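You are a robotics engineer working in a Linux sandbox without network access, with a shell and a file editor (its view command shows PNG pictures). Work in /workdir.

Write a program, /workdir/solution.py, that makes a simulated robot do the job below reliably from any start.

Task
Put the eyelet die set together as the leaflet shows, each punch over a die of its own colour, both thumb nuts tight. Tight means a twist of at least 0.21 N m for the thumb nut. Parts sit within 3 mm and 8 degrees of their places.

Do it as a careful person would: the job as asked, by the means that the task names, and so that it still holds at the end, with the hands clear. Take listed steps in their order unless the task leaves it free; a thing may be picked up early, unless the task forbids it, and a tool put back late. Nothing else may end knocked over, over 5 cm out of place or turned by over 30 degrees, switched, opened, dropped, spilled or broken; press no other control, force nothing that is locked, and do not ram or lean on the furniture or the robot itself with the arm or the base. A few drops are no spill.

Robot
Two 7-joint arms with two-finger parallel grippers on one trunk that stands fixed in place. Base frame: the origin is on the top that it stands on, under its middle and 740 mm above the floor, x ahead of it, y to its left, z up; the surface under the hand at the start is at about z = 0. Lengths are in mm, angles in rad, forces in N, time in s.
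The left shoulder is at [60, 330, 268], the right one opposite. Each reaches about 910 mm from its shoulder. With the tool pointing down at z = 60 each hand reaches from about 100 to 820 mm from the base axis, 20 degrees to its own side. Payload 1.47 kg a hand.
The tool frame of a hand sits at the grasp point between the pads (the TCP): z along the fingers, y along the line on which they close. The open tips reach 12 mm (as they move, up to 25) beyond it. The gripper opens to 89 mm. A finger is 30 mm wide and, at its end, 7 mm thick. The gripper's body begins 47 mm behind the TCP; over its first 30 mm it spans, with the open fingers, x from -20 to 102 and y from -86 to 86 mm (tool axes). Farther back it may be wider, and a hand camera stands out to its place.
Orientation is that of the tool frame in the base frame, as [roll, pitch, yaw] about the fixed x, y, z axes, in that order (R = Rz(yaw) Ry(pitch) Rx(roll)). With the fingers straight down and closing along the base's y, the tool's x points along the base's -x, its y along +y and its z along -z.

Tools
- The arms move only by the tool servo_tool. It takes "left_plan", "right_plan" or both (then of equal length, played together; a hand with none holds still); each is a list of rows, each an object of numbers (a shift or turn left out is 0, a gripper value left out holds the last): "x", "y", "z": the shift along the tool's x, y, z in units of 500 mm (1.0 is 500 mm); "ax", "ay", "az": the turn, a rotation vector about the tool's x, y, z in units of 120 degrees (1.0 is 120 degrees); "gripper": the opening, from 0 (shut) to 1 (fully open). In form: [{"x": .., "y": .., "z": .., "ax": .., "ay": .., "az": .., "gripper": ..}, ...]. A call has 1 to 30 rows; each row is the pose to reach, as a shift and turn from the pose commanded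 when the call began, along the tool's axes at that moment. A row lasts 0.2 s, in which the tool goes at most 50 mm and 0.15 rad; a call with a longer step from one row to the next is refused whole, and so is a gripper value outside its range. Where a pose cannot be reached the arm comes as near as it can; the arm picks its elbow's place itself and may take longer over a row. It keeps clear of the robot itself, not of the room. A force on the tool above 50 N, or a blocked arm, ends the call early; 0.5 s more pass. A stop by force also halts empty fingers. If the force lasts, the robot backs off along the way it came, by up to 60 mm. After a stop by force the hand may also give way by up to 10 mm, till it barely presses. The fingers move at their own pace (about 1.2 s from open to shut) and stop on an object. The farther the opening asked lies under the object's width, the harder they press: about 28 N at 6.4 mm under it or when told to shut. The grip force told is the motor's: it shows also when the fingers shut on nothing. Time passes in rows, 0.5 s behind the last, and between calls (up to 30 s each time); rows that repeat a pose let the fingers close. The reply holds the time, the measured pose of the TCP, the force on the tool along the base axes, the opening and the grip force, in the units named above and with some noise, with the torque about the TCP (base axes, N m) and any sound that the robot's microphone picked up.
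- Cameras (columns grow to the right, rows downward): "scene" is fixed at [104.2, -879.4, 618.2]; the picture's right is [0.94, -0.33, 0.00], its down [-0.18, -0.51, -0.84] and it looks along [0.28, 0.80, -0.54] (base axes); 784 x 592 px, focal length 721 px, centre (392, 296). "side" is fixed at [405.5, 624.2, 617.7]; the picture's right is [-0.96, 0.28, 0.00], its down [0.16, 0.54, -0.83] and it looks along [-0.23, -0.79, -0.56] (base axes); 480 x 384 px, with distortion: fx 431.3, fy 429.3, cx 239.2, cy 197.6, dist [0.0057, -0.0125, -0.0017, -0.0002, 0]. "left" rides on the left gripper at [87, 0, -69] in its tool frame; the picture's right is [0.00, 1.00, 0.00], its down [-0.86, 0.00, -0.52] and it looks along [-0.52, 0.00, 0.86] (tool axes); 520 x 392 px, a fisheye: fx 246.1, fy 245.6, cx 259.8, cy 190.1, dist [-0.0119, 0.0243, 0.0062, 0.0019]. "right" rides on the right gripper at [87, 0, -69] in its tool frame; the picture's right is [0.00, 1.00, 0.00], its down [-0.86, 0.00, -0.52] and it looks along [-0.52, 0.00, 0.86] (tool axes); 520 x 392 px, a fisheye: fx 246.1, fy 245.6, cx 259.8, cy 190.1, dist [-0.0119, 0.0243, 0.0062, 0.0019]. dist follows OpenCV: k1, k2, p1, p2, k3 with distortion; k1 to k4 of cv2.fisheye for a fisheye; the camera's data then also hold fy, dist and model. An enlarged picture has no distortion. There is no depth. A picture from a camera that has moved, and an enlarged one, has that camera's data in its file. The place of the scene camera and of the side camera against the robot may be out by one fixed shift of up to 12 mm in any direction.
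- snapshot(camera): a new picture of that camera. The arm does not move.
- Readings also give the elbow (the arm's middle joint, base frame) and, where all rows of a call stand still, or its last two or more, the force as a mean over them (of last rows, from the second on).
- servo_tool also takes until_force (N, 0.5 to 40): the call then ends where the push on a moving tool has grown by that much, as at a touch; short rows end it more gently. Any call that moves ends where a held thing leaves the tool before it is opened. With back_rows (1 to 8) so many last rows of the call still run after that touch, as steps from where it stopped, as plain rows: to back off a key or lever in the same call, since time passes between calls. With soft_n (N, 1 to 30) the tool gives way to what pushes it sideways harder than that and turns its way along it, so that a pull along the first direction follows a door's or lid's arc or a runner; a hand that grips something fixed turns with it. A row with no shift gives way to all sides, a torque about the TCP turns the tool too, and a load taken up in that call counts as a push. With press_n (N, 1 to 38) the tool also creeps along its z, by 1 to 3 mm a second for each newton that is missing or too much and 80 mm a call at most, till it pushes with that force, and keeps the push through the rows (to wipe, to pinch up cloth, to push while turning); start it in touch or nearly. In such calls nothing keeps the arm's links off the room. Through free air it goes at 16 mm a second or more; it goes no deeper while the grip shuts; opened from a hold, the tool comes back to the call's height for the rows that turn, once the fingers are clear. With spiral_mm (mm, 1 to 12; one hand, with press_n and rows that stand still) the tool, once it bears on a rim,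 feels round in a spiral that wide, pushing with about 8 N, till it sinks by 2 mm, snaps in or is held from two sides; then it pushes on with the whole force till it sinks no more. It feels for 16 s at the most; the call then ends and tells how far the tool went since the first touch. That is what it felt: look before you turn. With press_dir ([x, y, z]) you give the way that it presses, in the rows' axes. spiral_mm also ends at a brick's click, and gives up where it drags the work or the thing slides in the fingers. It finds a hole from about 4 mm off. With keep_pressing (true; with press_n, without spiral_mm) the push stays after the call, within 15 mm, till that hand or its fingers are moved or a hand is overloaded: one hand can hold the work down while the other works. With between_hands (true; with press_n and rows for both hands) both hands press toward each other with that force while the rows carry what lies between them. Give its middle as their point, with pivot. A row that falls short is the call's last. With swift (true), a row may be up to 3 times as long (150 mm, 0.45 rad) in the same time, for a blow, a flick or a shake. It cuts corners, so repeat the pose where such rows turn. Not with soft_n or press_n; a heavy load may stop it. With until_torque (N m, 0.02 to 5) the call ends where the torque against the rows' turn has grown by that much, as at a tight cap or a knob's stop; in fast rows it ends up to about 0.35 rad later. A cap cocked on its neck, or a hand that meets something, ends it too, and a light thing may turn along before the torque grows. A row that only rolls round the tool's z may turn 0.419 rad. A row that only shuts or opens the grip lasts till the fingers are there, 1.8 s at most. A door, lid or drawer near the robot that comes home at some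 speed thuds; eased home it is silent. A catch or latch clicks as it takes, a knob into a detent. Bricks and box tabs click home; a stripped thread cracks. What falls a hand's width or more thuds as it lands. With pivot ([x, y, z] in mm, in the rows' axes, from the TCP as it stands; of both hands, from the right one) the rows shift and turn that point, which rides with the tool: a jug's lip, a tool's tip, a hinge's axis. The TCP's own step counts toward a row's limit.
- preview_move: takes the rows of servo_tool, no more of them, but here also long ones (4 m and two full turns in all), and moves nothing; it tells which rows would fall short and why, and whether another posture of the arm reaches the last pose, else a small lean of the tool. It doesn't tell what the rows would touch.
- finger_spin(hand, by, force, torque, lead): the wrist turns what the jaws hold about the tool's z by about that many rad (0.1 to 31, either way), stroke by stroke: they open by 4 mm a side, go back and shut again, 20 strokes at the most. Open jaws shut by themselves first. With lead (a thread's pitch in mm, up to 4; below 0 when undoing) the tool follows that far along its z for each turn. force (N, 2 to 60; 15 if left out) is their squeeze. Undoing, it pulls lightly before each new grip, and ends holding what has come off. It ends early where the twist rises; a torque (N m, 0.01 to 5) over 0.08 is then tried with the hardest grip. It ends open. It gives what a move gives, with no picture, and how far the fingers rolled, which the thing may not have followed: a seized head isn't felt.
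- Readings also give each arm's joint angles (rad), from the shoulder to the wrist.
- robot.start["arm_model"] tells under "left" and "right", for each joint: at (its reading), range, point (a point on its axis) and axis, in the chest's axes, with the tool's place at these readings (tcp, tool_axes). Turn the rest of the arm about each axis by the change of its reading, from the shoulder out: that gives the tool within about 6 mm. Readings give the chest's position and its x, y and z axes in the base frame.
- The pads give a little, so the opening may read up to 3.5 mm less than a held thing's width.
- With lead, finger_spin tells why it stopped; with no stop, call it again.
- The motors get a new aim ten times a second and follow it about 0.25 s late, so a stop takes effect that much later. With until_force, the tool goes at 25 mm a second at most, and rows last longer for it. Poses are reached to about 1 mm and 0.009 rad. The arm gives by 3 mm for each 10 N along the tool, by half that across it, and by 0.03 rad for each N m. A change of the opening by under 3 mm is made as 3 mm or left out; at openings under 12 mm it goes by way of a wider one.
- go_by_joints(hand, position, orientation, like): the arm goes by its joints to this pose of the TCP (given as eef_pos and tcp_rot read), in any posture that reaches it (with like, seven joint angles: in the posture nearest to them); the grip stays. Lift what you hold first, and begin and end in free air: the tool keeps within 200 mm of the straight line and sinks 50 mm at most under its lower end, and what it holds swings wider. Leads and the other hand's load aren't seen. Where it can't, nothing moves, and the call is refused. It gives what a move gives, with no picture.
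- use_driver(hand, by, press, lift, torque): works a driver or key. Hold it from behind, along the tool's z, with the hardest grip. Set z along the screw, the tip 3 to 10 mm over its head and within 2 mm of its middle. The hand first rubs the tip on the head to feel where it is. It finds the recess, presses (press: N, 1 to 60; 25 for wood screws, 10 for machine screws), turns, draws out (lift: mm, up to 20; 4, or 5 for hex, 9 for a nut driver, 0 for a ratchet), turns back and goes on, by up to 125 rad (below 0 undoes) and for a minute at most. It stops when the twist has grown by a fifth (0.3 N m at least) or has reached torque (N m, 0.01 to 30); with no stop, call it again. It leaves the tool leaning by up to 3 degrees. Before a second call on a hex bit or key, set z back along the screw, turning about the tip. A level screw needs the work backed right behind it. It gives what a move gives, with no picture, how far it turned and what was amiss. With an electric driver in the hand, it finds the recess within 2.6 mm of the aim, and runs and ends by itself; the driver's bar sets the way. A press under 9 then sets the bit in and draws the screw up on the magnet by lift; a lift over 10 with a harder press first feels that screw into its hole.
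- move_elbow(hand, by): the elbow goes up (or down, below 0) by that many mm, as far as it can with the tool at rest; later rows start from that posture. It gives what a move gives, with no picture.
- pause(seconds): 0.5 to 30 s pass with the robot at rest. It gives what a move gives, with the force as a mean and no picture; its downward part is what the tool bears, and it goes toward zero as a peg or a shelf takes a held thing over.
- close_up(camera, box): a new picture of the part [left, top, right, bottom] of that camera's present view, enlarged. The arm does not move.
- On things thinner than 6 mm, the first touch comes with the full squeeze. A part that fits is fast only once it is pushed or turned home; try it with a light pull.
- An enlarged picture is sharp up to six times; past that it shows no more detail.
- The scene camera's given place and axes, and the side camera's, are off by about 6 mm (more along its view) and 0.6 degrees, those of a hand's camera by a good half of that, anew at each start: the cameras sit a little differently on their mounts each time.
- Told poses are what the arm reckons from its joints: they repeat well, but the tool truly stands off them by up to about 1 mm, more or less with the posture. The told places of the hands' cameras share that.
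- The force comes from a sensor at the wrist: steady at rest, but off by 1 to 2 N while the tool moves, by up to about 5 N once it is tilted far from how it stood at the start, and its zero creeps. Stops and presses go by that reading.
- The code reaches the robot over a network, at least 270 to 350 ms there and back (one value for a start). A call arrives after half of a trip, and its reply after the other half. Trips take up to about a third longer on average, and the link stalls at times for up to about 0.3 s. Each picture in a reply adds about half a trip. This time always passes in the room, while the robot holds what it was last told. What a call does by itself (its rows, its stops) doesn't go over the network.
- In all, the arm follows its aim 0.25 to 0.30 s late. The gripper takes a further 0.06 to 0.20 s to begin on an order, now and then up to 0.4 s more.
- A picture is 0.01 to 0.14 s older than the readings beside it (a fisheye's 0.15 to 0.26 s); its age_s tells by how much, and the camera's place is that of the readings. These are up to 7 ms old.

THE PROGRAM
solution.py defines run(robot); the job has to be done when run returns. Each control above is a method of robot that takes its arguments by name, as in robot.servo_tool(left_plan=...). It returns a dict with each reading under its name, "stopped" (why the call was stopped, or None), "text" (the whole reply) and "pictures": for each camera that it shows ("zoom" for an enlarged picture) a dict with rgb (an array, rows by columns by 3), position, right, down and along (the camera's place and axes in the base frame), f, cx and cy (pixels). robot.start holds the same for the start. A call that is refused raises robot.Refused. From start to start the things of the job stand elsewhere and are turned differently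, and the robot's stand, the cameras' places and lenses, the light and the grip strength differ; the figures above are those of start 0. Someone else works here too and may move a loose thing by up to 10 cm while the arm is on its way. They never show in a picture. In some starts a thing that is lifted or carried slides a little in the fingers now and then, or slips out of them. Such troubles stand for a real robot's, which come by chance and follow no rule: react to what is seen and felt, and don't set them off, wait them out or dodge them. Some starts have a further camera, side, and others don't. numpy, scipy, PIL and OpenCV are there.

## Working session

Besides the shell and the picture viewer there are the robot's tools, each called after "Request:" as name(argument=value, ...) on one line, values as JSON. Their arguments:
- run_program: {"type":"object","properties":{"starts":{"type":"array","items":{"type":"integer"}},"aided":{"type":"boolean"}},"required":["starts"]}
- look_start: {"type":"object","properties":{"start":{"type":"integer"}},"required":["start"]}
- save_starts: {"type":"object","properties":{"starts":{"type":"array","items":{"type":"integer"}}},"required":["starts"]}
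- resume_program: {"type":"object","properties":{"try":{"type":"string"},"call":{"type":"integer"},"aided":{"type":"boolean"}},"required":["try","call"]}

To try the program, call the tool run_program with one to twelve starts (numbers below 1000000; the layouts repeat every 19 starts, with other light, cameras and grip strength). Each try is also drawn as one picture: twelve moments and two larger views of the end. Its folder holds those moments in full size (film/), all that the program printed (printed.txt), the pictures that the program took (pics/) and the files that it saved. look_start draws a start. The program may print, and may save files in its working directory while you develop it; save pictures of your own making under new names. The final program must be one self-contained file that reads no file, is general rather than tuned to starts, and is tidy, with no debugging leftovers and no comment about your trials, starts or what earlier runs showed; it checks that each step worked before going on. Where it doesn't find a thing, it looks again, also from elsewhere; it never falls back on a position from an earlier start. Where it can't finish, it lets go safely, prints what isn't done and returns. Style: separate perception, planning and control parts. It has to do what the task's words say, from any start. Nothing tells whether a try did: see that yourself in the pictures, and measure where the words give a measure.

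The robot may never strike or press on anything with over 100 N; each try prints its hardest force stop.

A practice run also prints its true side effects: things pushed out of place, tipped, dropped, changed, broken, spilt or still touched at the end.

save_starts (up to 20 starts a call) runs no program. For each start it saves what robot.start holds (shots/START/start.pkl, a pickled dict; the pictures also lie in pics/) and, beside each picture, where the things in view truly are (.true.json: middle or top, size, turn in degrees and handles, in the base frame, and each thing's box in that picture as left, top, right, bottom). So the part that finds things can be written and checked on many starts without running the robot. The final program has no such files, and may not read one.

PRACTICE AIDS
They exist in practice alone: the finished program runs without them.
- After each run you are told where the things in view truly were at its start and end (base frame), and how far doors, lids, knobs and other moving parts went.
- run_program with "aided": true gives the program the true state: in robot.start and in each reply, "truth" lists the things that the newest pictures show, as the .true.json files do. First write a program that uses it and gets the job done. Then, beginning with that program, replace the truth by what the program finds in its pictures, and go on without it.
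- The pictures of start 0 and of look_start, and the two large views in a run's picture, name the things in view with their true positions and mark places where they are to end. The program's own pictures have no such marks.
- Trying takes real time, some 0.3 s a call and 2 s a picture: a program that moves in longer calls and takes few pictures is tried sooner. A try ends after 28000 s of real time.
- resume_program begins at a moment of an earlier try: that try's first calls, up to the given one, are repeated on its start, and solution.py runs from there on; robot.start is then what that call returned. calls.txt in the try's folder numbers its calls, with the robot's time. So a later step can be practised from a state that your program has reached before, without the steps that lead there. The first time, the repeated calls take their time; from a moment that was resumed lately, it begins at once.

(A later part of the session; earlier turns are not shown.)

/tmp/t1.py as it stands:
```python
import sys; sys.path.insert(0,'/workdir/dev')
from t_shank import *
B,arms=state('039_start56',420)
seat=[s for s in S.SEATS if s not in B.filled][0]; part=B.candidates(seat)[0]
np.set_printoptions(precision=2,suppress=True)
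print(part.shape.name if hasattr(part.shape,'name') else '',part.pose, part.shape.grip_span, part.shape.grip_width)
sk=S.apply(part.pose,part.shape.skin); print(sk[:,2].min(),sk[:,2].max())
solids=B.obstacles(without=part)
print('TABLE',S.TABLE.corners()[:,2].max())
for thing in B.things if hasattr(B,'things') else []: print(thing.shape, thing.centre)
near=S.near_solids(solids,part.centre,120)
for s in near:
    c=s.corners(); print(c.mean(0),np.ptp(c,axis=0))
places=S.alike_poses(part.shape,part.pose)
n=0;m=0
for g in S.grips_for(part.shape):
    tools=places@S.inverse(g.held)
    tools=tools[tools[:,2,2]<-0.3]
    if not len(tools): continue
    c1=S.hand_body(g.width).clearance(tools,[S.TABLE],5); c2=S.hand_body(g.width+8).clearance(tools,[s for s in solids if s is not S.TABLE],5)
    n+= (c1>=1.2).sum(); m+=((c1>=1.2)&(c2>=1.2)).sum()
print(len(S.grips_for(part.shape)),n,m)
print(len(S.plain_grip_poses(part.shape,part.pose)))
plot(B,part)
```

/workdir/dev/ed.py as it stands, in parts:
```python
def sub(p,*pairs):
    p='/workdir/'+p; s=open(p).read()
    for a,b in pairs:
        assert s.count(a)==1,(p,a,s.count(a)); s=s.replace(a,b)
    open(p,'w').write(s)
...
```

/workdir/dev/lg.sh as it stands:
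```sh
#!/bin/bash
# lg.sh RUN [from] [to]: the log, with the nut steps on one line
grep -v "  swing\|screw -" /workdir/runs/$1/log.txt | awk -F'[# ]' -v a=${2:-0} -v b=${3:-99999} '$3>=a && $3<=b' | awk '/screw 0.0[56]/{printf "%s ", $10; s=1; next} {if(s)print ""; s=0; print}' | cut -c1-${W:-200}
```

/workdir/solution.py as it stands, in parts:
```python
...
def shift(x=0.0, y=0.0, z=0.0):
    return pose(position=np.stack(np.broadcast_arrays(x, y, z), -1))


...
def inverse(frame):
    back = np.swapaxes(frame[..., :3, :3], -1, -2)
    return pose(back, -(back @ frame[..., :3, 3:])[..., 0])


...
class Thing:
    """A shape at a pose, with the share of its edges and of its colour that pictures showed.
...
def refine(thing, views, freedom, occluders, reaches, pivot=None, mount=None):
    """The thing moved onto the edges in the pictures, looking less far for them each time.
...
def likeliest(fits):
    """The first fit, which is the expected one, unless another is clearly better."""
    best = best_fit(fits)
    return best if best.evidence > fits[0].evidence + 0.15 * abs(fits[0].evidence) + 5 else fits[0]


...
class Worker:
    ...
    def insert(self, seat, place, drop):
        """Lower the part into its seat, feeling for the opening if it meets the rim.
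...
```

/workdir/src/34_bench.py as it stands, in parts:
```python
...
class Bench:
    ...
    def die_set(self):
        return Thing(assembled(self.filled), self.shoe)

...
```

```bash
cd /workdir; cat src/60_job.py src/51_skills.py
```

```text
# ======================================================================================
# The job
# ======================================================================================

class Job:
    """The leaflet's steps in their order, each tried again after a setback."""

    ATTEMPTS, SURVEYS, ARM_CHANGE = 10, 5, 6.0
    SURVEY_ROWS, SURVEY_COLUMNS = (490, 300, 110), {"left": (410, 280, 150),
                                                    "right": (20, -110, -240, -370, -500)}

    def __init__(self, robot):
        self.worker = Worker(robot)
        self.bench, self.surveys, self.tight = self.worker.bench, 0, set()

    def persist(self, action, *arguments):
        """Repeat an action until it reports that it is done."""
        for _ in range(self.ATTEMPTS):
            try:
                self.worker.recover()
                if action(*arguments):
                    return True
            except (Setback, self.worker.arm.robot.Refused, ValueError) as setback:
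                print(f"Trying again: {setback}")
        return False

    def survey(self):
        """Look over the whole bench with both hands; later surveys add views from elsewhere."""
        worker, bench, views = self.worker, self.bench, []
        if self.surveys == self.SURVEYS:
            return False
        self.surveys += 1
        for arm in worker.arms[::-1]:
            worker.use(arm)
            targets = [(x, y) for row, x in enumerate(self.SURVEY_ROWS)
                       for y in self.SURVEY_COLUMNS[arm.side][::(-1) ** row]]
            own = worker.sweep(targets, 1 if self.surveys == 1 else 2)
            if not own:
                raise Setback(f"the {arm.side} hand cannot get a look at the bench")
            arm.camera.balance(own)
            views += own
        if not bench.find_die_set(views):
            raise Setback("the die shoe is not to be seen")
        for arm in worker.arms:
            if not any(self.calibrate(arm) for _ in range(3)):
                raise Setback(f"the {arm.side} camera could not be calibrated")
        bench.take_stock(views)
        return True

    def calibrate(self, arm):
        """Find out, once, how the arm's camera sits on its mount; returns whether it is known."""
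        if not arm.camera.is_calibrated:
            self.worker.use(arm)
            views = self.worker.look(self.bench.shoe[:3, 3] + 30 * Z, 300, 122, 5, varied=True)
            found = calibrate(arm.camera, self.bench.die_set, views) if len(views) > 2 else None
            if found and found.match > 0.5:
                arm.camera.is_calibrated, self.bench.shoe = True, found.pose
        return arm.camera.is_calibrated

    def choose(self, parts, seat, arms):
        """The part, the arm and the move that get the seat filled best, or None."""
        for stops in range(3):
            options = [(part, arm, plan_move(arm, self.worker.arms, part, seat, self.bench, stops))
                       for part in parts for arm in arms]
            costs = [move.cost + self.ARM_CHANGE * (arm is not self.worker.arm) if move else np.inf
                     for _, arm, move in options]
            if min(costs) < np.inf:
                return options[np.argmin(costs)]
        return None

    def fill(self, seat):
        """Bring a part one move nearer to the seat; returns whether it is in."""
        worker, bench = self.worker, self.bench
        if worker.unchecked is seat and worker.check_seat(seat):
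            return True
        if not bench.candidates(seat):
            self.survey()
            return False
        part = self.go_and_see(seat)
        if off_seat(part, seat, bench.shoe) < 2:
            bench.note_filled(seat)
            return True
        choice = self.choose([part], seat, [worker.arm])
        if choice is None:
            worker.drag(part)
            return False
        move = choice[-1]
        worker.pick(part, move)
        if move.rest is not None:
            worker.put_down(move.rest)
            return False
        worker.set_in(seat)
        if not worker.check_seat(seat):
            raise Setback(f"the {seat.shape.name} is not down in its seat")
        return True

    def go_and_see(self, seat):
        """Bring the better arm to the best part for the seat; returns it as seen from close by."""
        worker, bench = self.worker, self.bench
        parts = bench.candidates(seat)
        nearest = min(worker.arms, key=lambda arm: norm(arm.kinematics.shoulder - parts[0].centre))
        expected, arm, _ = self.choose(parts, seat, worker.arms) or (parts[0], nearest, None)
        worker.use(arm)
        views = worker.look_closely(expected, 3)
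        part = bench.inspect(expected, views) if len(views) > 1 else None
        if part is None:
            bench.forget(expected)
            if is_convincing(expected):
                worker.disturbed.append(expected.centre)
            raise Setback(f"there is no {seat.shape.name} to be seen where one was expected")
        return part

    def fasten(self):
        """Bring the nuts down evenly, so that the plate does not tip, and tighten them by turns."""
        first, second = NUT_SEATS
        for seat, clearance in ((first, 1.0), (second, -1.5), (first, -1.5)):
            if not self.persist(self.worker.run_nut, seat, clearance):
                return
        for seat in (first, second, first):
            self.tight.discard(seat)
            if self.persist(self.worker.tighten, seat):
                self.tight.add(seat)

    def work(self):
        if not self.persist(self.survey):
            return
        for step in STEPS:
            for seat in step * 2:
                if seat not in self.bench.filled:
                    self.persist(self.fill, seat)
            if any(seat not in self.bench.filled for seat in step):
                return
        self.fasten()

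    def leave(self):
        for arm in self.worker.arms:
            self.worker.park(arm)
        return True

    def report(self):
        for seat in SEATS:
            if seat not in self.bench.filled:
                print(f"Not done: the {seat.shape.name} at {seat.place[0]} mm is not in place.")
            elif seat.shape is NUT and seat not in self.tight:
                print(f"Not done: the thumb nut at {seat.place[0]} mm is not tight.")
        if len(self.tight) == len(NUT_SEATS):
            print("The die set is together and both nuts are tight.")


def run(robot):
    job = Job(robot)
    try:
        job.work()
    finally:
        job.worker.disturbed.clear()
        job.persist(job.leave)
        job.report()
class Worker:
    """The robot at the bench, with one arm at work and the other parked."""

    SEARCH = ((0, 0), (1.2, 0), (-1.2, 0), (0, 1), (0, -1), (2.4, 0), (-2.4, 0), (0, 2), (0, -2),
              (3.6, 0), (-3.6, 0), (0, 0))
    SNUG, TWISTS = 0.12, (0.29, 0.29, 0.28, 0.27, 0.26, 0.25, 0.24, 0.23)

    def __init__(self, robot):
        self.arms = [Arm(robot, side) for side in ("right", "left")]
        self.arm, self.bench = self.arms[0], Bench()
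        self.way_back, self.disturbed, self.unchecked = [], [], None

    # Getting about

    def go(self, goal):
        self.arm.raise_elbow()
        route = plan_route(self.arm, goal, self.arm.body, self.bench.obstacles())
        if route is None:
            self.arm.troubles.append(goal)
            raise OutOfReach("there is no clear way for the arm")
        self.arm.follow(route)

    def park(self, arm):
        if norm(arm.pose[:3, 3] - arm.park[:3, 3]) > 20:
            self.arm = arm
            self.go(arm.park)

    def use(self, arm):
        for other in self.arms:
            if other is not arm:
                self.park(other)
        self.arm = arm

    def descend(self, way):
        """Feel along a way, from its end at travel height down to its first pose."""
        for above, below in zip(way[:0:-1], way[-2::-1]):
            self.way_back.insert(0, above)
            if self.arm.feel(below):
                self.arm.troubles.append(way[0])
                self.disturbed.append(way[0][:3, 3])
                raise Setback("the hand met something on its way down")

    def withdraw(self):
        """Go back up to travel height the way the hand came, gently at first."""
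        arm = self.arm
        way, self.way_back = self.way_back[:-1], []
        if way:
            arm.move(*way, step=10)
        top = arm.body.lifted(arm.pose)
        rise = top[2, 3] - arm.pose[2, 3]
        if rise > 5:
            heights = np.cumsum([3, 5, 7, 10, 15] + [20] * 10)
            with contextlib.suppress(OutOfReach):
                arm.play(list(shift(z=np.r_[heights[heights < rise], rise]) @ arm.pose))

    def recover(self):
        """Come back to an empty hand at travel height, and look over what has been disturbed."""
        arm = self.arm
        if arm.grip:
            arm.set_gap(0)
            if not arm.holds:
                self.disturbed.append(arm.pose[:3, 3])
                arm.grip = None
        self.withdraw()
        if arm.grip:
            self.put_down()
        while self.disturbed:
            self.look_around(self.disturbed.pop())

    # Looking

    def look(self, target, distance, half_width, count, varied=False):
        """Views of the target from up to so many directions."""
        arm, views = self.arm, []
        solids = self.bench.obstacles()
        for tool in plan_looks(arm, target, distance, count, solids, arm.body, varied):
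            with contextlib.suppress(OutOfReach):
                self.go(tool)
                views.append(arm.view(target, half_width))
        return views

    def look_closely(self, thing, count):
        half_width = max(85, thing.shape.reach + 25)
        return self.look(thing.centre, max(240, 2.3 * half_width), half_width, count)

    def sweep(self, targets, count=1):
        """Wide views of all the targets on the table that the arm can get a look at."""
        return [view for x, y in targets for view in self.look(np.r_[x, y, 0.0], 380, 165, count)]

    def look_around(self, point):
        """Find anew what lies within a hand's length of the point."""
        point = np.r_[np.clip(point[0], 130, 520), point[1], 10]
        views = self.sweep(point[:2] + 60 * np.array([[1, 1], [1, -1], [-1, -1], [-1, 1]]))
        if views:
            self.bench.update(views, point, 170, 1.0)

    def step_aside(self):
        """Move a wide plate in the hand out of the camera's sight of what is below it."""
        arm, solids = self.arm, self.bench.obstacles()
        tools = arm.pose @ shift(y=[-80, 80, -60, 60])
        costs = postures(arm, tools, solids)[1] + [0, 0, 3, 3]
        costs[arm.body.clearance(tools, solids, 3) < 3] = np.inf
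        if np.isinf(costs.min()):
            arm.troubles.append(arm.pose)
            raise Setback("there is no room to look past the plate")
        arm.move(tools[costs.argmin()])

    def sight_die_set(self, seat):
        """The die set as the camera shows it from where the hand is."""
        arm, bench, here = self.arm, self.bench, self.arm.pose
        if arm.grip and arm.grip.shape in (HOLDER, STRIKER):
            self.step_aside()
        in_the_way = gripper_at(arm.pose, arm.gap)
        if arm.grip:
            in_the_way += Thing(arm.grip.shape, arm.pose @ arm.grip.held).solids
        view = arm.view(apply(bench.shoe, np.multiply(seat.place, [0.5, 0.5, 1])), 115)
        found = fit_die_set(bench.die_set, [view], [solid.grown(2) for solid in in_the_way])
        if found.match < 0.42 or found.evidence < 30:
            self.disturbed.append(bench.die_set.centre)
            raise Setback("the die set is not where it was")
        if arm.pose is not here:
            arm.move(here)
        bench.shoe = levelled(found.pose)
        return found.pose

    def sight_held_part(self, just_gripped=False):
        """Measure how the part sits between the fingers; returns how well the picture matches."""
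        arm, grip = self.arm, self.arm.grip
        if not arm.holds:
            raise Setback(f"the {grip.shape.name} is not in the hand")
        part = Thing(grip.shape, arm.pose @ grip.held)
        view = arm.view(part.centre, grip.shape.reach + 16)
        around = near_solids(self.bench.obstacles(), part.centre, 120)
        found = fit_in_hand(part, view, around + gripper_at(arm.pose, grip.width), just_gripped)
        if found.match > 0.35 and found.evidence > 10:
            arm.grip = replace(grip, held=inverse(arm.pose) @ found.pose)
        return found.match

    def check_seat(self, seat):
        """Whether the part is down in its seat; one that is stuck on its way counts as loose."""
        bench = self.bench
        expected = Thing(seat.shape, bench.shoe @ seat.pose)
        views = self.look_closely(expected, 2)
        if not views:
            raise Setback("the seat cannot be seen")
        die_set = fit_die_set(bench.die_set, views, expected.solids)
        part = fit_at_seat(die_set, seat, views)
        self.unchecked = None
        if part.match > 0.4 and part.evidence > 15 and off_seat(part, seat, die_set.pose) < 2.5:
            bench.shoe = levelled(die_set.pose)
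            bench.note_filled(seat)
        elif is_convincing(part):
            bench.forget_near(part.centre)
            bench.parts.append(part)
        else:
            self.disturbed.append(expected.centre)
        return seat in bench.filled

    # Handling

    def pick(self, part, transfer):
        arm, grip, visit = self.arm, transfer.grip, transfer.pick
        arm.set_gap(visit.gap)
        self.go(visit.hover)
        occluders = self.bench.obstacles(without=part) + gripper_at(arm.pose, arm.gap)
        seen = refine(part, [arm.view(part.centre, part.shape.reach + 30)], [1, 1, 0, 0, 0, 0],
                      occluders, COARSE_TO_FINE[2:-1])
        if seen.match < 0.2 and seen.evidence < -8:
            self.disturbed.append(part.centre)
            raise Setback(f"the {part.shape.name} has been moved")
        correction = (seen.centre - part.centre) * (seen.match > 0.4)
        self.descend([shift(*correction) @ tool for tool in visit.way])
        arm.set_gap(0)
        arm.grip, least_match = grip, 0.0 if part.shape.is_round else 0.45
        if arm.holds:
            self.bench.take(part)
        if not arm.holds or self.sight_held_part(just_gripped=True) < least_match:
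            arm.troubles.append(visit.tool)
            self.disturbed.append(part.centre)
            self.let_go(visit.gap)
            raise Setback(f"the fingers did not get a good hold of the {part.shape.name}")
        self.withdraw()

    def let_go(self, gap):
        self.arm.grip = None
        self.arm.set_gap(gap)
        self.withdraw()

    def put_down(self, rest=None):
        """Leave the held part on the table, at another spot if something is in the way."""
        arm, shape, unknown = self.arm, self.arm.grip.shape, []
        while True:
            self.sight_held_part()
            rest, visit = plan_lay_down(arm, rest, self.bench.obstacles() + unknown)
            self.go(visit.hover)
            if not arm.feel(shift(z=12) @ visit.tool):
                arm.feel(visit.tool, step=2.5)
            if arm.pose[2, 3] < visit.tool[2, 3] + 4.5:
                break
            spot = apply(rest, shape.middle)
            self.disturbed.append(spot)
            if len(unknown) == 2:
                break
            unknown.append(cylinder(shape.reach + 20, (0, 50), *spot[:2]))
            rest = None
            self.withdraw()
        self.bench.parts.append(left_at(shape, rest))
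        self.let_go(visit.gap)

    def drag(self, part):
        """Draw a part that cannot be gripped into the open, with the finger tips on its top."""
        arm = self.arm
        plan = plan_drag(arm, part, self.bench)
        if plan is None:
            raise Setback(f"the {part.shape.name} cannot be reached where it lies")
        tool, way = plan
        arm.set_gap(0)
        self.go(arm.body.lifted(tool))
        self.disturbed.append(part.centre)
        if arm.feel(shift(z=-4 if part.shape.is_round else -10) @ tool, step=3):
            arm.move(shift(z=-0.6 if part.shape.is_round else -2.5) @ arm.pose)
            arm.move(shift(*way) @ arm.pose, step=3, until_force=2 * arm.TOUCH)

    def hover_over(self, seat):
        """Hold the part high above its seat; returns the visit planned and the seat's pose."""
        arm, place = self.arm, None
        for _ in range(4):
            visit = plan_seating(arm, seat, self.bench, as_it_is=place is not None)
            if visit is None:
                break
            if place is not None and not differ(arm.pose, visit.hover, 20, 0.2):
                return visit, place
            self.go(visit.hover)
            place = self.sight_die_set(seat) @ seat.pose
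            self.sight_held_part()
        raise Setback(f"held like this, the {seat.shape.name} cannot go to its seat")

    def height_over(self, place):
        return (inverse(place) @ self.arm.pose @ self.arm.grip.held)[2, 3]

    def sink(self, place, drop):
        """Feel on toward the drop for as long as the part goes down; returns how far it has got."""
        arm, height, before = self.arm, self.height_over(place), np.inf
        while before - height > 1.0:
            blocked = arm.feel(shift(z=drop - height) @ arm.pose, step=2.5)
            height, before = self.height_over(place), height
            if not blocked or height < max(drop, 0) + 2:
                break
        return height

    def insert(self, seat, place, drop):
        """Lower the part into its seat, feeling for the opening if it meets the rim.

        After a touch all moves are relative, so that the hand stays where the rim has led it.
        """
        arm = self.arm
        arm.move(tool_over(place, seat.depth + 4, arm.pose, arm.grip), step=3)
        sideways = frame_along(Z, np.cross(arm.pose[:3, 1], Z))
        for nudge in np.diff(self.SEARCH, axis=0):
            if self.sink(place, drop) < max(seat.guided - seat.place[2], drop + 2):
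                return
            arm.move(shift(z=3) @ arm.pose, step=3)
            arm.feel(shift(*rotate(sideways, [*nudge, 0])) @ arm.pose)
        raise Setback(f"the {seat.shape.name} does not go in")

    def set_in(self, seat):
        """Take the held part to its seat and leave it there."""
        arm, self.unchecked = self.arm, seat
        visit, place = self.hover_over(seat)
        arm.move(tool_over(place, self.height_over(place), arm.pose, arm.grip), step=10)
        if arm.feel(tool_over(place, seat.depth + 8, arm.pose, arm.grip)):
            raise Setback("the hand met something above the seat")
        place = self.sight_die_set(seat) @ seat.pose
        self.sight_held_part()
        self.insert(seat, place, visit.drop)
        if seat.shape is NUT:
            self.start_thread(place)
        self.let_go(visit.gap)

    def start_thread(self, place):
        """Give the nut that bears on its stud a first turn, about its own axis."""
        arm = self.arm
        _, angle = plan_stroke(arm, arm.grip, place, self.bench.obstacles())
        angles = np.arange(0.12, angle + 0.06, 0.12)
        places = arm.pose @ arm.grip.held @ turn(Z, -angles)
        places = shift(z=-THREAD_LEAD * angles) @ places
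        arm.play(list(places @ inverse(arm.grip.held)), until_torque=self.SNUG)

    # Turning the nuts

    def reach_for_nut(self, seat):
        """Bring the better placed hand over the nut.

        Returns its pose for turning the nut, and the angle by which it can turn from there.
        """
        down = shift(*seat.place[:2], COLLAR_TOP)
        strokes = {arm: plan_stroke(arm, TURNING_GRIP, self.bench.shoe @ down,
                                    self.bench.obstacles()) for arm in self.arms}
        arm = max(strokes, key=lambda arm: min(strokes[arm][1], 2.0) + 0.1 * (arm is self.arm))
        start, stroke = strokes[arm]
        if stroke < 1:
            raise Setback("there is no room to turn the nut")
        self.use(arm)
        arm.set_gap(TURNING_GAP)
        self.go(arm.body.lifted(start @ inverse(TURNING_GRIP.held), TRAVEL_HEIGHT + 10))
        tool = tool_over(self.sight_die_set(seat) @ down, 0.0, arm.pose, TURNING_GRIP)
        arm.move(shift(z=arm.pose[2, 3] - tool[2, 3]) @ tool)
        return tool, stroke

    def feel_height(self, gap, expected):
        """Lower the finger tips onto a surface; returns how far above the expected level it is."""
        arm, above = self.arm, self.arm.pose
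        level = expected + tip_reach(gap)
        arm.set_gap(gap)
        touched = arm.feel(shift(z=level - 5 - above[2, 3]) @ above, step=2)
        height = arm.pose[2, 3] - level
        arm.move(above, step=10)
        arm.set_gap(TURNING_GAP)
        if not touched:
            raise Setback("the fingers felt nothing below them")
        return height

    @contextlib.contextmanager
    def holding_nut(self):
        """Grip the nut for one stroke, and turn the open hand back after it."""
        arm, start, wrist = self.arm, self.arm.pose, self.arm.joints[6]
        try:
            arm.set_gap(0)
            if abs(arm.gap - NUT.grip_width) > 3:
                raise Setback("the fingers did not close on the nut")
            yield
        finally:
            arm.set_gap(TURNING_GAP)
        arm.screw(-abs(arm.joints[6] - wrist), 0.4)
        arm.move(start)

    def run_nut(self, seat, clearance):
        """Run the nut down until it is only so far above its collar, or comes snug."""
        tool, stroke = self.reach_for_nut(seat)
        plate = self.feel_height(NUT.grip_width + 6.5, COLLAR_TOP - COLLAR.height)
        if abs(plate) > 5:
            raise Setback("the fingers did not get past the nut")
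        for _ in range(3):
            nut = self.feel_height(13.0, COLLAR_TOP + NUT.height)
            angle = (nut - plate - clearance) / THREAD_LEAD
            if angle < 2.5:
                return True
            self.descend([tool, self.arm.pose])
            count = int(angle / stroke) + 1
            for _ in range(count):
                with self.holding_nut():
                    if self.arm.screw(angle / count, 0.3, until_torque=self.SNUG):
                        return True
            self.arm.move(self.way_back.pop(), step=10)
        raise Setback("the nut does not go down")

    def tighten(self, seat):
        """Turn the nut on in small steps until the wrist has shown thrice that it is tight."""
        tool, _ = self.reach_for_nut(seat)
        arm, proofs = self.arm, 0
        self.descend([tool, arm.pose])
        for twist in self.TWISTS:
            untwisted = arm.moment[2]
            with self.holding_nut():
                for _ in range(18):
                    arm.screw(0.055, 0.3)
                    proofs += arm.moment[2] - untwisted > twist
                    if proofs == 3:
                        return True
        raise Setback("the nut does not come tight")
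```

```bash
cd /workdir/dev; sed -i 's/seat=\[s for s in S.SEATS if s not in B.filled\]\[0\]/seat=[s for s in S.SEATS if s.shape is S.STRIKER][0]/' /tmp/t1.py; python3 /tmp/t1.py 2>&1 | tail -40; grep -n "STRIKER *=" -A12 ../src/20_shapes.py | head -30; grep -n "def inspect" -A32 ../src/34_bench.py
```

```text
striker plate [[  0.     1.     0.   269.52]
 [ -1.     0.    -0.   -55.4 ]
 [ -0.    -0.     1.    69.02]
 [  0.     0.     0.     1.  ]] (0, 8) 42
68.81279363422728 77.21903637774078
TABLE 0.0
[420.   0. -50.] [ 960. 2400.  100.]
[272.48 -56.17  10.  ] [ 95.22 200.11  20.  ]
[269.89  18.83  61.5 ] [16. 16. 83.]
[269.89  18.83 111.75] [ 8.   8.  17.5]
[ 270.06 -131.17   61.5 ] [16. 16. 83.]
[ 270.06 -131.17  111.75] [ 8.   8.  17.5]
[304.94 -22.13  25.5 ] [ 6.  6. 11.]
[305.02 -90.13  25.5 ] [ 6.  6. 11.]
[304.98 -56.13  28.  ] [ 14.12 110.02  16.  ]
[269.89  18.83  42.  ] [27. 27. 44.]
[ 270.06 -131.17   42.  ] [27. 27. 44.]
[269.98 -56.17  71.  ] [ 42.21 190.05  14.  ]
[389.21 -60.96   3.21] [ 83.95 194.64   9.67]
683 1366 986
46
233:STRIKER = plate("striker plate", "black", 190, 42, 8, [(x, 0, 8.7) for x in POSTS])
234-HOLDER = plate("punch holder", "blue", 190, 42, 14,
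235-               [(x, 0, 8.3) for x in POSTS] + [(x, 0, 5.2) for x in HOLES[:3]])
236-SHOE, HEEL_BOARD, LEAFLET = die_shoe(), heel_board(), leaflet()
237-RACK = board("plate rack", 208, 188, [((x - 6, x + 6), (-88, 88), (9, 21)) for x in (-45, 45)])
238-TOOL_BOARD = board("tool board", 208, 188,
239-                   [((-96, -66), (-88, 88), (9, 19)), ((-43, -13), (-88, 88), (9, 33))],
240-                   [(x, y, radius, z) for x, radius, z in ((-81, 6.3, 19), (-28, 5.3, 33))
241-                    for y in (-66, -22, 22, 66)])
242-PUNCHES, PLATES = (EYELET_PUNCH, HOOK_PUNCH), (HOLDER, STRIKER, FENCE)
243-ROUND_PARTS = (EYELET_DIE, HOOK_DIE, *PUNCHES, SPRING, COLLAR, NUT)
244-
245-
164:    def inspect(self, part, views):
165-        """The part as close views of it show it, or None if it is not there."""
166-        expected = part.centre
167-        self.update(views, expected, 50, 0.5)
168-        rivals = [other for other in self.parts
169-                  if other.kind is part.kind and norm(other.centre - expected) < 30]
170-        self.parts = [other for other in self.parts if other not in rivals or is_convincing(other)]
171-        found = min(filter(is_convincing, rivals), default=None,
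172-                    key=lambda other: norm(other.centre - expected))
173-        if found and not found.shape.is_round:
174-            others = solids_of(other for other in self.standing if other is not found)
175-            fit = slide_and_flip(found, views, LOOSE_PLATE, others, (-9, 0, 9))
176-            roll = np.arctan2(fit.pose[2, 1], fit.pose[2, 2])
177-            found.shape, found.pose = fit.shape, fit.pose @ turn(X, -roll * (abs(roll) < 0.06))
178-        return found
179-
180-
181-def calibrate(camera, die_set, views):
182-    """Find how the camera sits on its mount from varied views of the die set; returns its fit.
183-
184-    These are the first close views, so they also settle which way round the shoe stands.
185-    """
186-    reaches, mounts = np.repeat(COARSE_TO_FINE, [1, 2, 2, 1, 1, 1, 1, 2]), {}
187-    for angle in (0, np.pi):
188-        camera.mount[:] = np.eye(4)
189-        guess = Thing(die_set.shape, die_set.pose @ turn(Z, angle))
190-        fit = refine(guess, views, 1.25 * FLAT, TRUNK, reaches, mount=camera.mount)
191-        mounts[fit] = camera.mount.copy()
192-    best = best_fit(mounts)
193-    camera.mount[:] = mounts[best]
194-    return best
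195-
196-
```

```bash
cd /workdir; W=200 bash dev/lg.sh 039_start56 395 520 | cut -c1-200 | tail -70
```

```text
[1007 #395 p146] PRINT Trying again: practice fall, it left the tool at [349.5 -61.6 155.4]
[1009 #396 p146] look_around [349.8 -61.7 155.6]
[1022 #404 p150]   find_large striker plate[389.2 -61.    3.2] tilt1.7 m0.78 t1.00 e1654 | d[ 0.21 -1.96 -0.79] tilt0 dyaw0.03 (2s)
[1022 #404 p150] FILL striker plate 0
[1046 #408 p152]   fit_die_set die shoe[272.6 -57.8  60.4] tilt0.3 m0.75 t0.62 e914 | d[ 0.6  -0.82  0.36] tilt0 dyaw0.01 moved[0.49 0.04 0.12] 
[1046 #408 p152]   fit_at_seat striker plate[269.7 -57.6  74. ] tilt0.4 m0.88 t0.00 e251 | d[-119.35    1.45   69.98] tilt0 dyaw167.03 at[-0.27 -0.43 -8.12] 
[1046 #408 p152]   plan_move right NONE 
[1046 #408 p152]   plan_move left NONE 
[1046 #408 p152]   plan_move right NONE (5s)
[1046 #408 p152]   plan_move left NONE (5s)
[1046 #408 p152]   plan_move right NONE (6s)
[1046 #408 p152]   plan_move left NONE (6s)
[1093 #420 p155]   inspect striker plate[269.5 -55.4  73. ] tilt0.1 m0.67 t0.00 e276 | d[-119.48    3.59   69.02] tilt0 dyaw167.22 (3s)
[1093 #420 p155]   plan_move right NONE 
[1093 #420 p155]   plan_move right NONE (5s)
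[1093 #420 p155]   plan_move right NONE (7s)
[1093 #420 p155]   plan_drag None 
[1093 #420 p155] PRINT Trying again: the striker plate cannot be reached where it lies
[1093 #420 p155] FILL striker plate 0
[1093 #420 p155]   plan_move right NONE 
[1093 #420 p155]   plan_move left NONE 
[1093 #420 p155]   plan_move right NONE (5s)
[1093 #420 p155]   plan_move left NONE (5s)
[1093 #420 p155]   plan_move right NONE (7s)
[1093 #420 p155]   plan_move left NONE (6s)
[1132 #427 p158]   inspect striker plate[269.2 -55.9  74.4] tilt0.0 m0.78 t0.00 e324 | d[-119.79    3.08   70.39] tilt0 dyaw167.07 (2s)
[1132 #427 p158]   plan_move right NONE 
[1132 #427 p158]   plan_move right NONE (5s)
[1132 #427 p158]   plan_move right NONE (6s)
[1132 #427 p158]   plan_drag None 
[1132 #427 p158] PRINT Trying again: the striker plate cannot be reached where it lies
[1132 #427 p158] PRINT dev stop
```

```bash
cd /workdir; sed -n 1,163p src/34_bench.py
```

```text
def credit(part):
    """The evidence for a part, less if it matches as poorly as chance likenesses do."""
    return part.evidence * ramp(part.match, *((0.3, 0.6) if part.shape.is_round else (0.2, 0.4)))


def is_convincing(part):
    return credit(part) > 25


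def in_sight(part, views, occluders):
    """Whether any of the views has a fair share of the part in it."""
    points = apply(part.pose, part.shape.core)
    return any(np.mean(view.shows(view.pixels(points)) & ~hidden(occluders, view.eye, points, 0.0))
               > 0.3 for view in views)


def coarse_clues(views):
    return [Clues(view, 3, screens=TRUNK) for view in views]


class Bench:
    """What is known of the things on the bench, and of how far the die set has got."""

    AREA = ((-10, 640), (-660, 480))

    def __init__(self):
        self.leaflets, self.boards, self.parts = [], [], []
        self.shoe, self.filled = None, ()

    @property
    def die_set(self):
        return Thing(assembled(self.filled), self.shoe)

    @property
    def standing(self):
        """All that is larger than a round part."""
        plates = [part for part in self.parts if not part.shape.is_round]
        return self.leaflets + self.boards + [self.die_set] * (self.shoe is not None) + plates

    @property
    def border(self):
        """The y at which the things of the job next door begin."""
        heels = [board.centre[1] + 95 for board in self.boards if board.shape is HEEL_BOARD]
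        return min(heels, default=self.AREA[1][1])

    def ranked(self, shape):
        return sorted((part for part in self.parts if part.kind is shape), key=credit)[::-1]

    def loose(self, shape):
        """The parts of a kind that are really there; beyond those missing, only the plainest."""
        missing = (sum(seat.shape is shape for seat in SEATS)
                   - sum(seat.shape is shape for seat in self.filled))
        return [part for rank, part in enumerate(self.ranked(shape))
                if rank < missing and is_convincing(part) or credit(part) > 100]

    def obstacles(self, without=None):
        """All that the arm has to keep clear of."""
        things = self.standing + [part for shape in ROUND_PARTS for part in self.loose(shape)]
        solids = solids_of(thing for thing in things
                           if thing is not without and thing.shape is not LEAFLET)
        solids += [solid.grown([3, 10, 3]) for solid in solids_of(self.leaflets)] or [BACKDROP]
        next_door = box((150, 900), (self.border, 1200), (0, 100))
        return [TABLE, WALL, *TRUNK, *SHOULDERS, next_door] + solids

    def candidates(self, seat):
        """The likeliest parts for the seat; any that have ended up on the shoe come first."""
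        parts = self.loose(seat.shape)
        on_shoe = [part for part in parts
                   if self.die_set.solids[0].distance(part.centre * [1, 1, 0]) < 1]
        return on_shoe or parts or self.ranked(seat.shape)[:1]

    def take(self, part):
        """Strike a part that is now in the hand off the list, and mere likenesses of it too."""
        others = [other for other in self.loose(part.kind) if other is not part]
        self.parts = [other for other in self.parts if other.kind is not part.kind] + others

    def forget(self, part):
        self.parts = [other for other in self.parts if other is not part]

    def forget_near(self, point):
        self.parts = [part for part in self.parts if norm((part.centre - point)[:2]) > 10]

    def note_filled(self, seat):
        self.filled += (seat,)
        self.forget_near(Thing(seat.shape, self.shoe @ seat.pose).centre)

    def find_die_set(self, views):
        """Find roughly where the die set is, which raw cameras can tell; returns whether it is."""
        shape = assembled(self.filled)
        found = best_fit(refine(Thing(shape, guess @ turn(Z, angle)),
                                showing(views, guess[:3, 3], 0.8 * shape.reach), FLAT, TRUNK,
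                                (6, 5, 4, 3, 2.5, 2))
                         for guess in level_guesses(shape, coarse_clues(views), self.AREA, [])
                         for angle in (0, np.pi))
        if found is None or found.match < 0.35:
            return False
        self.shoe = found.pose
        return True

    def take_stock(self, views):
        """Find everything anew in a survey of the whole bench."""
        self.list_large_things(coarse_clues(views))
        self.update_round_parts(views, self.AREA, 1.0)

    def list_large_things(self, all_clues):
        self.leaflets, self.boards, self.parts = find_leaflets(all_clues), [], []
        for shape in (TOOL_BOARD, HEEL_BOARD, *self.missing_plates(), RACK):
            self.add_large(shape, all_clues, self.AREA)

    def missing_plates(self):
        known = [part.kind for part in self.parts] + [seat.shape for seat in self.filled]
        return [shape for shape in PLATES if shape not in known]

    def add_large(self, shape, all_clues, area):
        found = find_large(shape, all_clues, area, self.standing)
        if found:
            (self.parts if shape in PLATES else self.boards).append(found)

    def update(self, views, point, half_width, tolerance):
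        """Find anew what lies around the point."""
        area = square_around(point, half_width)
        for thing in self.standing:
            if thing.shape is not LEAFLET and near_solids(thing.solids, point, half_width):
                self.follow(thing, views)
        for shape in self.missing_plates():
            self.add_large(shape, coarse_clues(views), area)
        self.update_round_parts(views, area, tolerance)

    def follow(self, thing, views):
        """Correct the pose of a large thing, even if it has been moved."""
        others = [other for other in self.standing if other.shape is not thing.shape]
        freedom = LOOSE_PLATE if thing.kind in PLATES else FLAT
        fit = refine(thing, views, freedom / 2, solids_of(others), COARSE_TO_FINE[1:-1])
        is_gone = fit.match < 0.3 and fit.evidence < -60
        if is_gone or thing.kind in PLATES and fit.match < 0.5:
            found = find_large(thing.kind, coarse_clues(views), square_around(thing.centre, 130),
                               others)
            fit = found if is_gone else likeliest([fit, found or fit])
        if fit is None:
            self.forget(thing)
        elif fit.match > 0.3 and thing.shape is assembled(self.filled):
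            self.shoe = fit.pose
        elif fit.match > 0.3:
            vars(thing).update(vars(fit))

    def update_round_parts(self, views, area, tolerance):
        """Replace the round parts listed in the area, but for those that the views do not show."""
        area = area[0], (area[1][0], min(area[1][1], max(self.border, area[1][0] + 10)))
        before = [part for part in self.parts
                  if part.shape.is_round and lies_within(part.centre, area)]
        seated = [Thing(seat.shape, self.shoe @ seat.pose) for seat in self.filled
                  if seat.shape.is_round]
        found = find_round_parts(views, area, self.standing, solids_of(seated), before, tolerance)
        found = [part for part in found if lies_within(part.centre, area)
                 or any(norm(part.centre - old.centre) < 15 for old in before)]
        occluders = TRUNK + solids_of(self.standing)
        unseen = [part for part in filter(is_convincing, before)
                  if not in_sight(part, views, occluders)]
        self.parts = [part for part in self.parts if part not in before]
        for batch in (found, unseen):
            others = solids_of(part for part in self.parts if part.shape.is_round)
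            self.parts += [part for part in batch if not sinks_into(part, others)]
```

```bash
cd /workdir; cat src/31_fit.py; grep -n "def fit_at_seat" -B1 -A24 src/*.py; grep -n "def sinks_into" -A10 src/*.py; grep -n "def off_seat" -A14 src/*.py; sed -n '/^class Seat/,$p' src/20_shapes.py
```

```text
def crowding(places, pieces):
    """For each piece of edge in a picture, given in mm: how many of them run along there."""
    ways, headings = places[:, None] - places, unit(pieces)
    along = dot(ways, headings)
    nearness = np.exp(-0.5 * (along ** 2 / 1.5 ** 2 + (dot(ways, ways) - along ** 2) / 0.8 ** 2))
    return np.maximum(1, (nearness * (headings @ headings.T) ** 4) @ norm(pieces) / 3.8)


def edge_errors(thing, view, occluders, reach, pivot):
    """How far the thing's edges lie from the picture's.

    Returns the errors in mm, their weights, the edges' seen lengths, and the errors' slopes
    against a twist of the thing about the pivot and against a twist of the camera.
    """
    to_camera = inverse(view.camera) @ thing.pose
    edges = thing.shape.outline(inverse(to_camera)[:3, 3])
    edges = edges[view.shows(view.project(apply(to_camera, edges[:, :3])))]
    edges = edges[~hidden(occluders, view.eye, apply(thing.pose, edges[:, :3]), -0.4)]
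    if not len(edges):
        return np.zeros(0), np.zeros(0), np.zeros(0), np.zeros((0, 12))
    points = apply(to_camera, edges[:, :3])
    pixels, scale = view.project(points), view.focal / points[:, 2]
    pieces = view.project(points + rotate(to_camera, edges[:, 3:])) - pixels
    normals, lengths = unit(pieces[:, ::-1] * [-1, 1]), norm(pieces) / scale
    if thing.shape.is_round:
        lengths /= crowding(pixels / scale.mean(), pieces / scale.mean())
    offsets, clear = view.nearest_edges(pixels, normals, max(0.8, reach * scale.mean()))
    slope = np.c_[normals, -dot(normals, points[:, :2]) / points[:, 2]]
    to_pivot = inverse(pivot) @ view.camera
    own = rotate(to_pivot, slope)
    slopes = [own, np.cross(apply(to_pivot, points), own), -slope, -np.cross(points, slope)]
    return offsets / scale, clear, lengths, np.hstack(slopes)


def colours_seen(thing, view, occluders):
    points = apply(thing.pose, thing.shape.core)
    pixels = view.pixels(points)
    seen = view.shows(pixels) & ~hidden(occluders, view.eye, points, -0.4)
    return view.colour_at(thing.shape.colour, pixels[seen])


def colour_weight(shape):
    """How many mm of edge one point of the right colour is worth."""
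    return (50 if shape.is_round else 300) / len(shape.core)


def refine(thing, views, freedom, occluders, reaches, pivot=None, mount=None):
    """The thing moved onto the edges in the pictures, looking less far for them each time.

    The freedom is how far it may be expected to shift along and turn about the pivot's axes, by
    default the base's axes at its centre.  A camera mount that is handed in, and that the views
    share, is corrected along with it.
    """
    thing = Thing(thing.shape, thing.pose)
    pivot = pose(position=thing.centre) if pivot is None else pivot
    spread = np.r_[freedom, np.repeat([4.0, 0.008], 3) * (mount is not None)]
    moved = np.zeros(12)
    for reach in reaches:
        measured = [edge_errors(thing, view, occluders, reach, pivot) for view in views]
        errors, clear, lengths, slopes = map(np.concatenate, zip(*measured))
        slopes *= spread
        trust, step = clear * np.minimum(lengths, 2) / (2 * reach) ** 2, np.zeros(12)
        for _ in range(3):
            weighted = slopes.T * trust / (1 + ((errors - slopes @ step) / reach) ** 2) ** 2
            step = np.linalg.solve(weighted @ slopes + np.eye(12), weighted @ errors - moved)
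        moved += step
        thing.pose = pivot @ from_twist((step * spread)[:6]) @ inverse(pivot) @ thing.pose
        if mount is not None:
            mount[:] = mount @ from_twist((step * spread)[6:])
    found = clear * np.exp(-0.5 * ((errors - slopes @ step) / (0.1 + reaches[-1])) ** 2)
    thing.match = found @ lengths / max(lengths.sum(), 1e-6)
    tints = np.concatenate([colours_seen(thing, view, occluders) for view in views])
    thing.tint = tints.mean() if len(tints) else 0.0
    thing.evidence = (found - 0.35) @ lengths + colour_weight(thing.shape) * (tints - 0.5).sum()
    return thing
src/34_bench.py-230-
src/34_bench.py:231:def fit_at_seat(die_set, seat, views):
src/34_bench.py-232-    """The part in its seat, or on its way down to it."""
src/34_bench.py-233-    place = die_set.pose @ seat.pose
src/34_bench.py-234-    heights = np.arange(0, min(seat.depth, 60) + 1, 3.0)
src/34_bench.py-235-    freedom = [0.6, 0.6, 2, 0.04, 0.04, 0.01]
src/34_bench.py-236-    return likeliest([refine(Thing(seat.shape, place @ shift(z=height)), views, freedom,
src/34_bench.py-237-                             die_set.solids, (1.5, 1, 0.7, 0.5)) for height in heights])
src/33_find.py:173:def sinks_into(part, solids):
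src/33_find.py-174-    return any(solid.distance(apply(part.pose, part.shape.core)).min() < 0 for solid in solids)
src/33_find.py-175-
src/33_find.py-176-
src/33_find.py-177-def at_rest(part, relief, views, occluders):
src/33_find.py-178-    """The part moved to where it would rest, unless the pictures speak against that."""
src/33_find.py-179-    rested = part
src/33_find.py-180-    for _ in range(2):
src/33_find.py-181-        rested = Thing(part.shape, relief.settle(rested))
src/33_find.py-182-        rested = refine(rested, views, ROLLING, occluders, (1.5, 1, 0.7))
src/33_find.py-183-    on_level_ground = np.ptp(relief.under(apply(part.pose, 1.2 * part.shape.skin))) < 1
src/34_bench.py:225:def off_seat(part, seat, shoe):
src/34_bench.py-226-    """About how many mm the part is from lying in the seat."""
src/34_bench.py-227-    error, middle = inverse(shoe @ seat.pose) @ part.pose, part.shape.middle
src/34_bench.py-228-    return norm(apply(error, middle) - middle) + 10 * norm(error[:2, 2])
src/34_bench.py-229-
src/34_bench.py-230-
src/34_bench.py-231-def fit_at_seat(die_set, seat, views):
src/34_bench.py-232-    """The part in its seat, or on its way down to it."""
src/34_bench.py-233-    place = die_set.pose @ seat.pose
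src/34_bench.py-234-    heights = np.arange(0, min(seat.depth, 60) + 1, 3.0)
src/34_bench.py-235-    freedom = [0.6, 0.6, 2, 0.04, 0.04, 0.01]
src/34_bench.py-236-    return likeliest([refine(Thing(seat.shape, place @ shift(z=height)), views, freedom,
src/34_bench.py-237-                             die_set.solids, (1.5, 1, 0.7, 0.5)) for height in heights])
class Seat:
    """Where a part belongs, in the shoe's frame.

    Its foot meets the hole or the post at the entry height, and is past all rims at the guided
    height.  It may be let go from any of the drops above its place, the first being the best.
    """

    shape: Shape
    place: tuple
    entry: float
    guided: float
    drops: tuple

    @property
    def pose(self):
        return shift(*self.place)

    @property
    def depth(self):
        return self.entry - self.place[2]


def row_of_seats(shapes, xs, y, z, *details):
    return tuple(Seat(shape, (x, y, z), *details) for shape, x in zip(shapes, xs))


STEPS = (
    row_of_seats([EYELET_DIE] * 2 + [HOOK_DIE] * 2, HOLES, ROW, 10, 20, 17, (0.3, 2, 4, 5.5)),
    row_of_seats([FENCE], [0], PIN_ROW, 20, 31, 27.5, (0.3, 3)),
    row_of_seats([SPRING] * 2, POSTS, ROW, 20, 120.5, 95, (0.5, 8, 16, 26, 40)),
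    row_of_seats([HOLDER], [0], ROW, 64, 120.5, 96, (0.3, 3)),
    row_of_seats([EYELET_PUNCH] * 2 + [HOOK_PUNCH] * 2, HOLES, ROW, 46, 78, 69,
                 (0.5, 4, 8, 13, 18, 22)),
    row_of_seats([STRIKER], [0], ROW, 90, 120.5, 99, (0.3, 3)),
    row_of_seats([COLLAR] * 2, POSTS, ROW, 98, 120.5, 100.5, (0.3, 3, 6)),
    row_of_seats([NUT] * 2, POSTS, ROW, 114.5, 120.5, 117.8, (-2,)),
)
SEATS = tuple(itertools.chain(*STEPS))
NUT_SEATS, COLLAR_TOP, THREAD_LEAD = STEPS[-1], 108.0, 1.25 / (2 * np.pi)


@functools.lru_cache(maxsize=None)
def assembled(seats):
    """The shoe with parts in these seats, as one shape; nuts may be anywhere on their studs."""
    shape = replace(SHOE, solids=list(SHOE.solids), mantles=list(SHOE.mantles),
                    slabs=list(SHOE.slabs))
    for seat in seats:
        part, (x, y, z) = seat.shape, seat.place
        if part is NUT:
            shape.solids.append(cylinder(NUT.grip_width / 2, (COLLAR_TOP, z + NUT.height), x, y))
            continue
        shape.solids += Thing(part, seat.pose).solids
        shape.edges = np.vstack([shape.edges, part.edges + [x, y, z, 0, 0, 0]])
        shape.mantles += [tuple(np.add(mantle, [x, y, 0, z, 0, z])) for mantle in part.mantles]
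        shape.slabs += [slab.moved(seat.pose) for slab in part.slabs]
    shape.core = shape.core[~hidden(shape.solids[1:], 5000 * Z, shape.core, 2.0)]
    return shape
```

```bash
cd /workdir; cat > /tmp/e.py <<'E'
import sys; sys.path.insert(0,'/workdir/dev')
from ed import *
sub('/workdir/src/34_bench.py',
('''    return likeliest([refine(Thing(seat.shape, place @ shift(z=height)), views, freedom,
                             die_set.solids, (1.5, 1, 0.7, 0.5)) for height in heights])''',
'''    fits = [refine(Thing(seat.shape, place @ shift(z=height)), views, freedom, die_set.solids,
                   (1.5, 1, 0.7, 0.5)) for height in heights]
    not_sunk = [fit for fit in fits if (inverse(place) @ fit.pose)[2, 3] > -3.5]
    return likeliest(not_sunk or fits)'''))
E
python3 /tmp/e.py; python3 dev/build.py final; wc solution.py; awk 'length>100' solution.py | head; python3 -m pyflakes solution.py 2>&1 | head; grep -n "def likeliest" -A10 solution.py; cat src/00_head.py; grep -n "#" solution.py | grep -v "# ====" | head -50
```

```text
2718 lines
  2718  14846 124603 solution.py
python3.13: No module named pyflakes
979:def likeliest(fits):
980-    """The first fit, which is the expected one, unless another is clearly better."""
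981-    best = best_fit(fits)
982-    return best if best.evidence > fits[0].evidence + 0.15 * abs(fits[0].evidence) + 5 else fits[0]
983-
984-
985-def slide_and_flip(thing, views, freedom, occluders, slides):
986-    """A long, nearly symmetric thing fitted anew, also further along itself and end for end."""
987-    finals = []
988-    for shape in (FENCE, TOPPLED_FENCE) if thing.kind is FENCE else [thing.shape]:
989-        guesses = [Thing(shape, thing.pose @ shift(x=slide) @ turn(Z, angle))
"""Put the eyelet die set together as its leaflet shows.

The hand cameras survey the bench, and every thing is found by laying a model of its edges over
several pictures.  Each part is then looked at closely, taken with a grasp that is clear of its
neighbours both where it lies and where it goes, set in under a light force guard and checked.
A part that cannot go straight in is first laid down in a better way, and one that is lost is
looked for again.

Sections: geometry, models, perception, planning, control, the job.
Lengths are in mm, angles in rad and forces in N; poses are 4 x 4 matrices in the base frame.
"""

import contextlib
import functools
import itertools
from dataclasses import dataclass, field, replace

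import cv2
import numpy as np
from scipy import ndimage
from scipy.spatial.transform import Rotation

25:# Geometry
189:# Models
560:# Perception
1170:            if part.shape is SPRING:  # its coils are easily taken for its ends
1416:# Planning
2042:# Control
2202:    # Getting about
2259:    # Looking
2348:    # Handling
2478:    # Turning the nuts
2563:# The jobTraceback (most recent call last):
  File "/tmp/e.py", line 3, in <module>
    sub('/workdir/src/34_bench.py',
    ~~~^^^^^^^^^^^^^^^^^^^^^^^^^^^^
    ('''    return likeliest([refine(Thing(seat.shape, place @ shift(z=height)), views, freedom,
    ^^^^^^^^^^^^^^^^^^^^^^^^^^^^^^^^^^^^^^^^^^^^^^^^^^^^^^^^^^^^^^^^^^^^^^^^^^^^^^^^^^^^^^^^^^^^
    ...<3 lines>...
        not_sunk = [fit for fit in fits if (inverse(place) @ fit.pose)[2, 3] > -3.5]
        ^^^^^^^^^^^^^^^^^^^^^^^^^^^^^^^^^^^^^^^^^^^^^^^^^^^^^^^^^^^^^^^^^^^^^^^^^^^^
        return likeliest(not_sunk or fits)'''))
        ^^^^^^^^^^^^^^^^^^^^^^^^^^^^^^^^^^^^^^^
  File "/workdir/dev/ed.py", line 2, in sub
    p='/workdir/'+p; s=open(p).read()
                       ~~~~^^^
FileNotFoundError: [Errno 2] No such file or directory: '/workdir//workdir/src/34_bench.py'
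```

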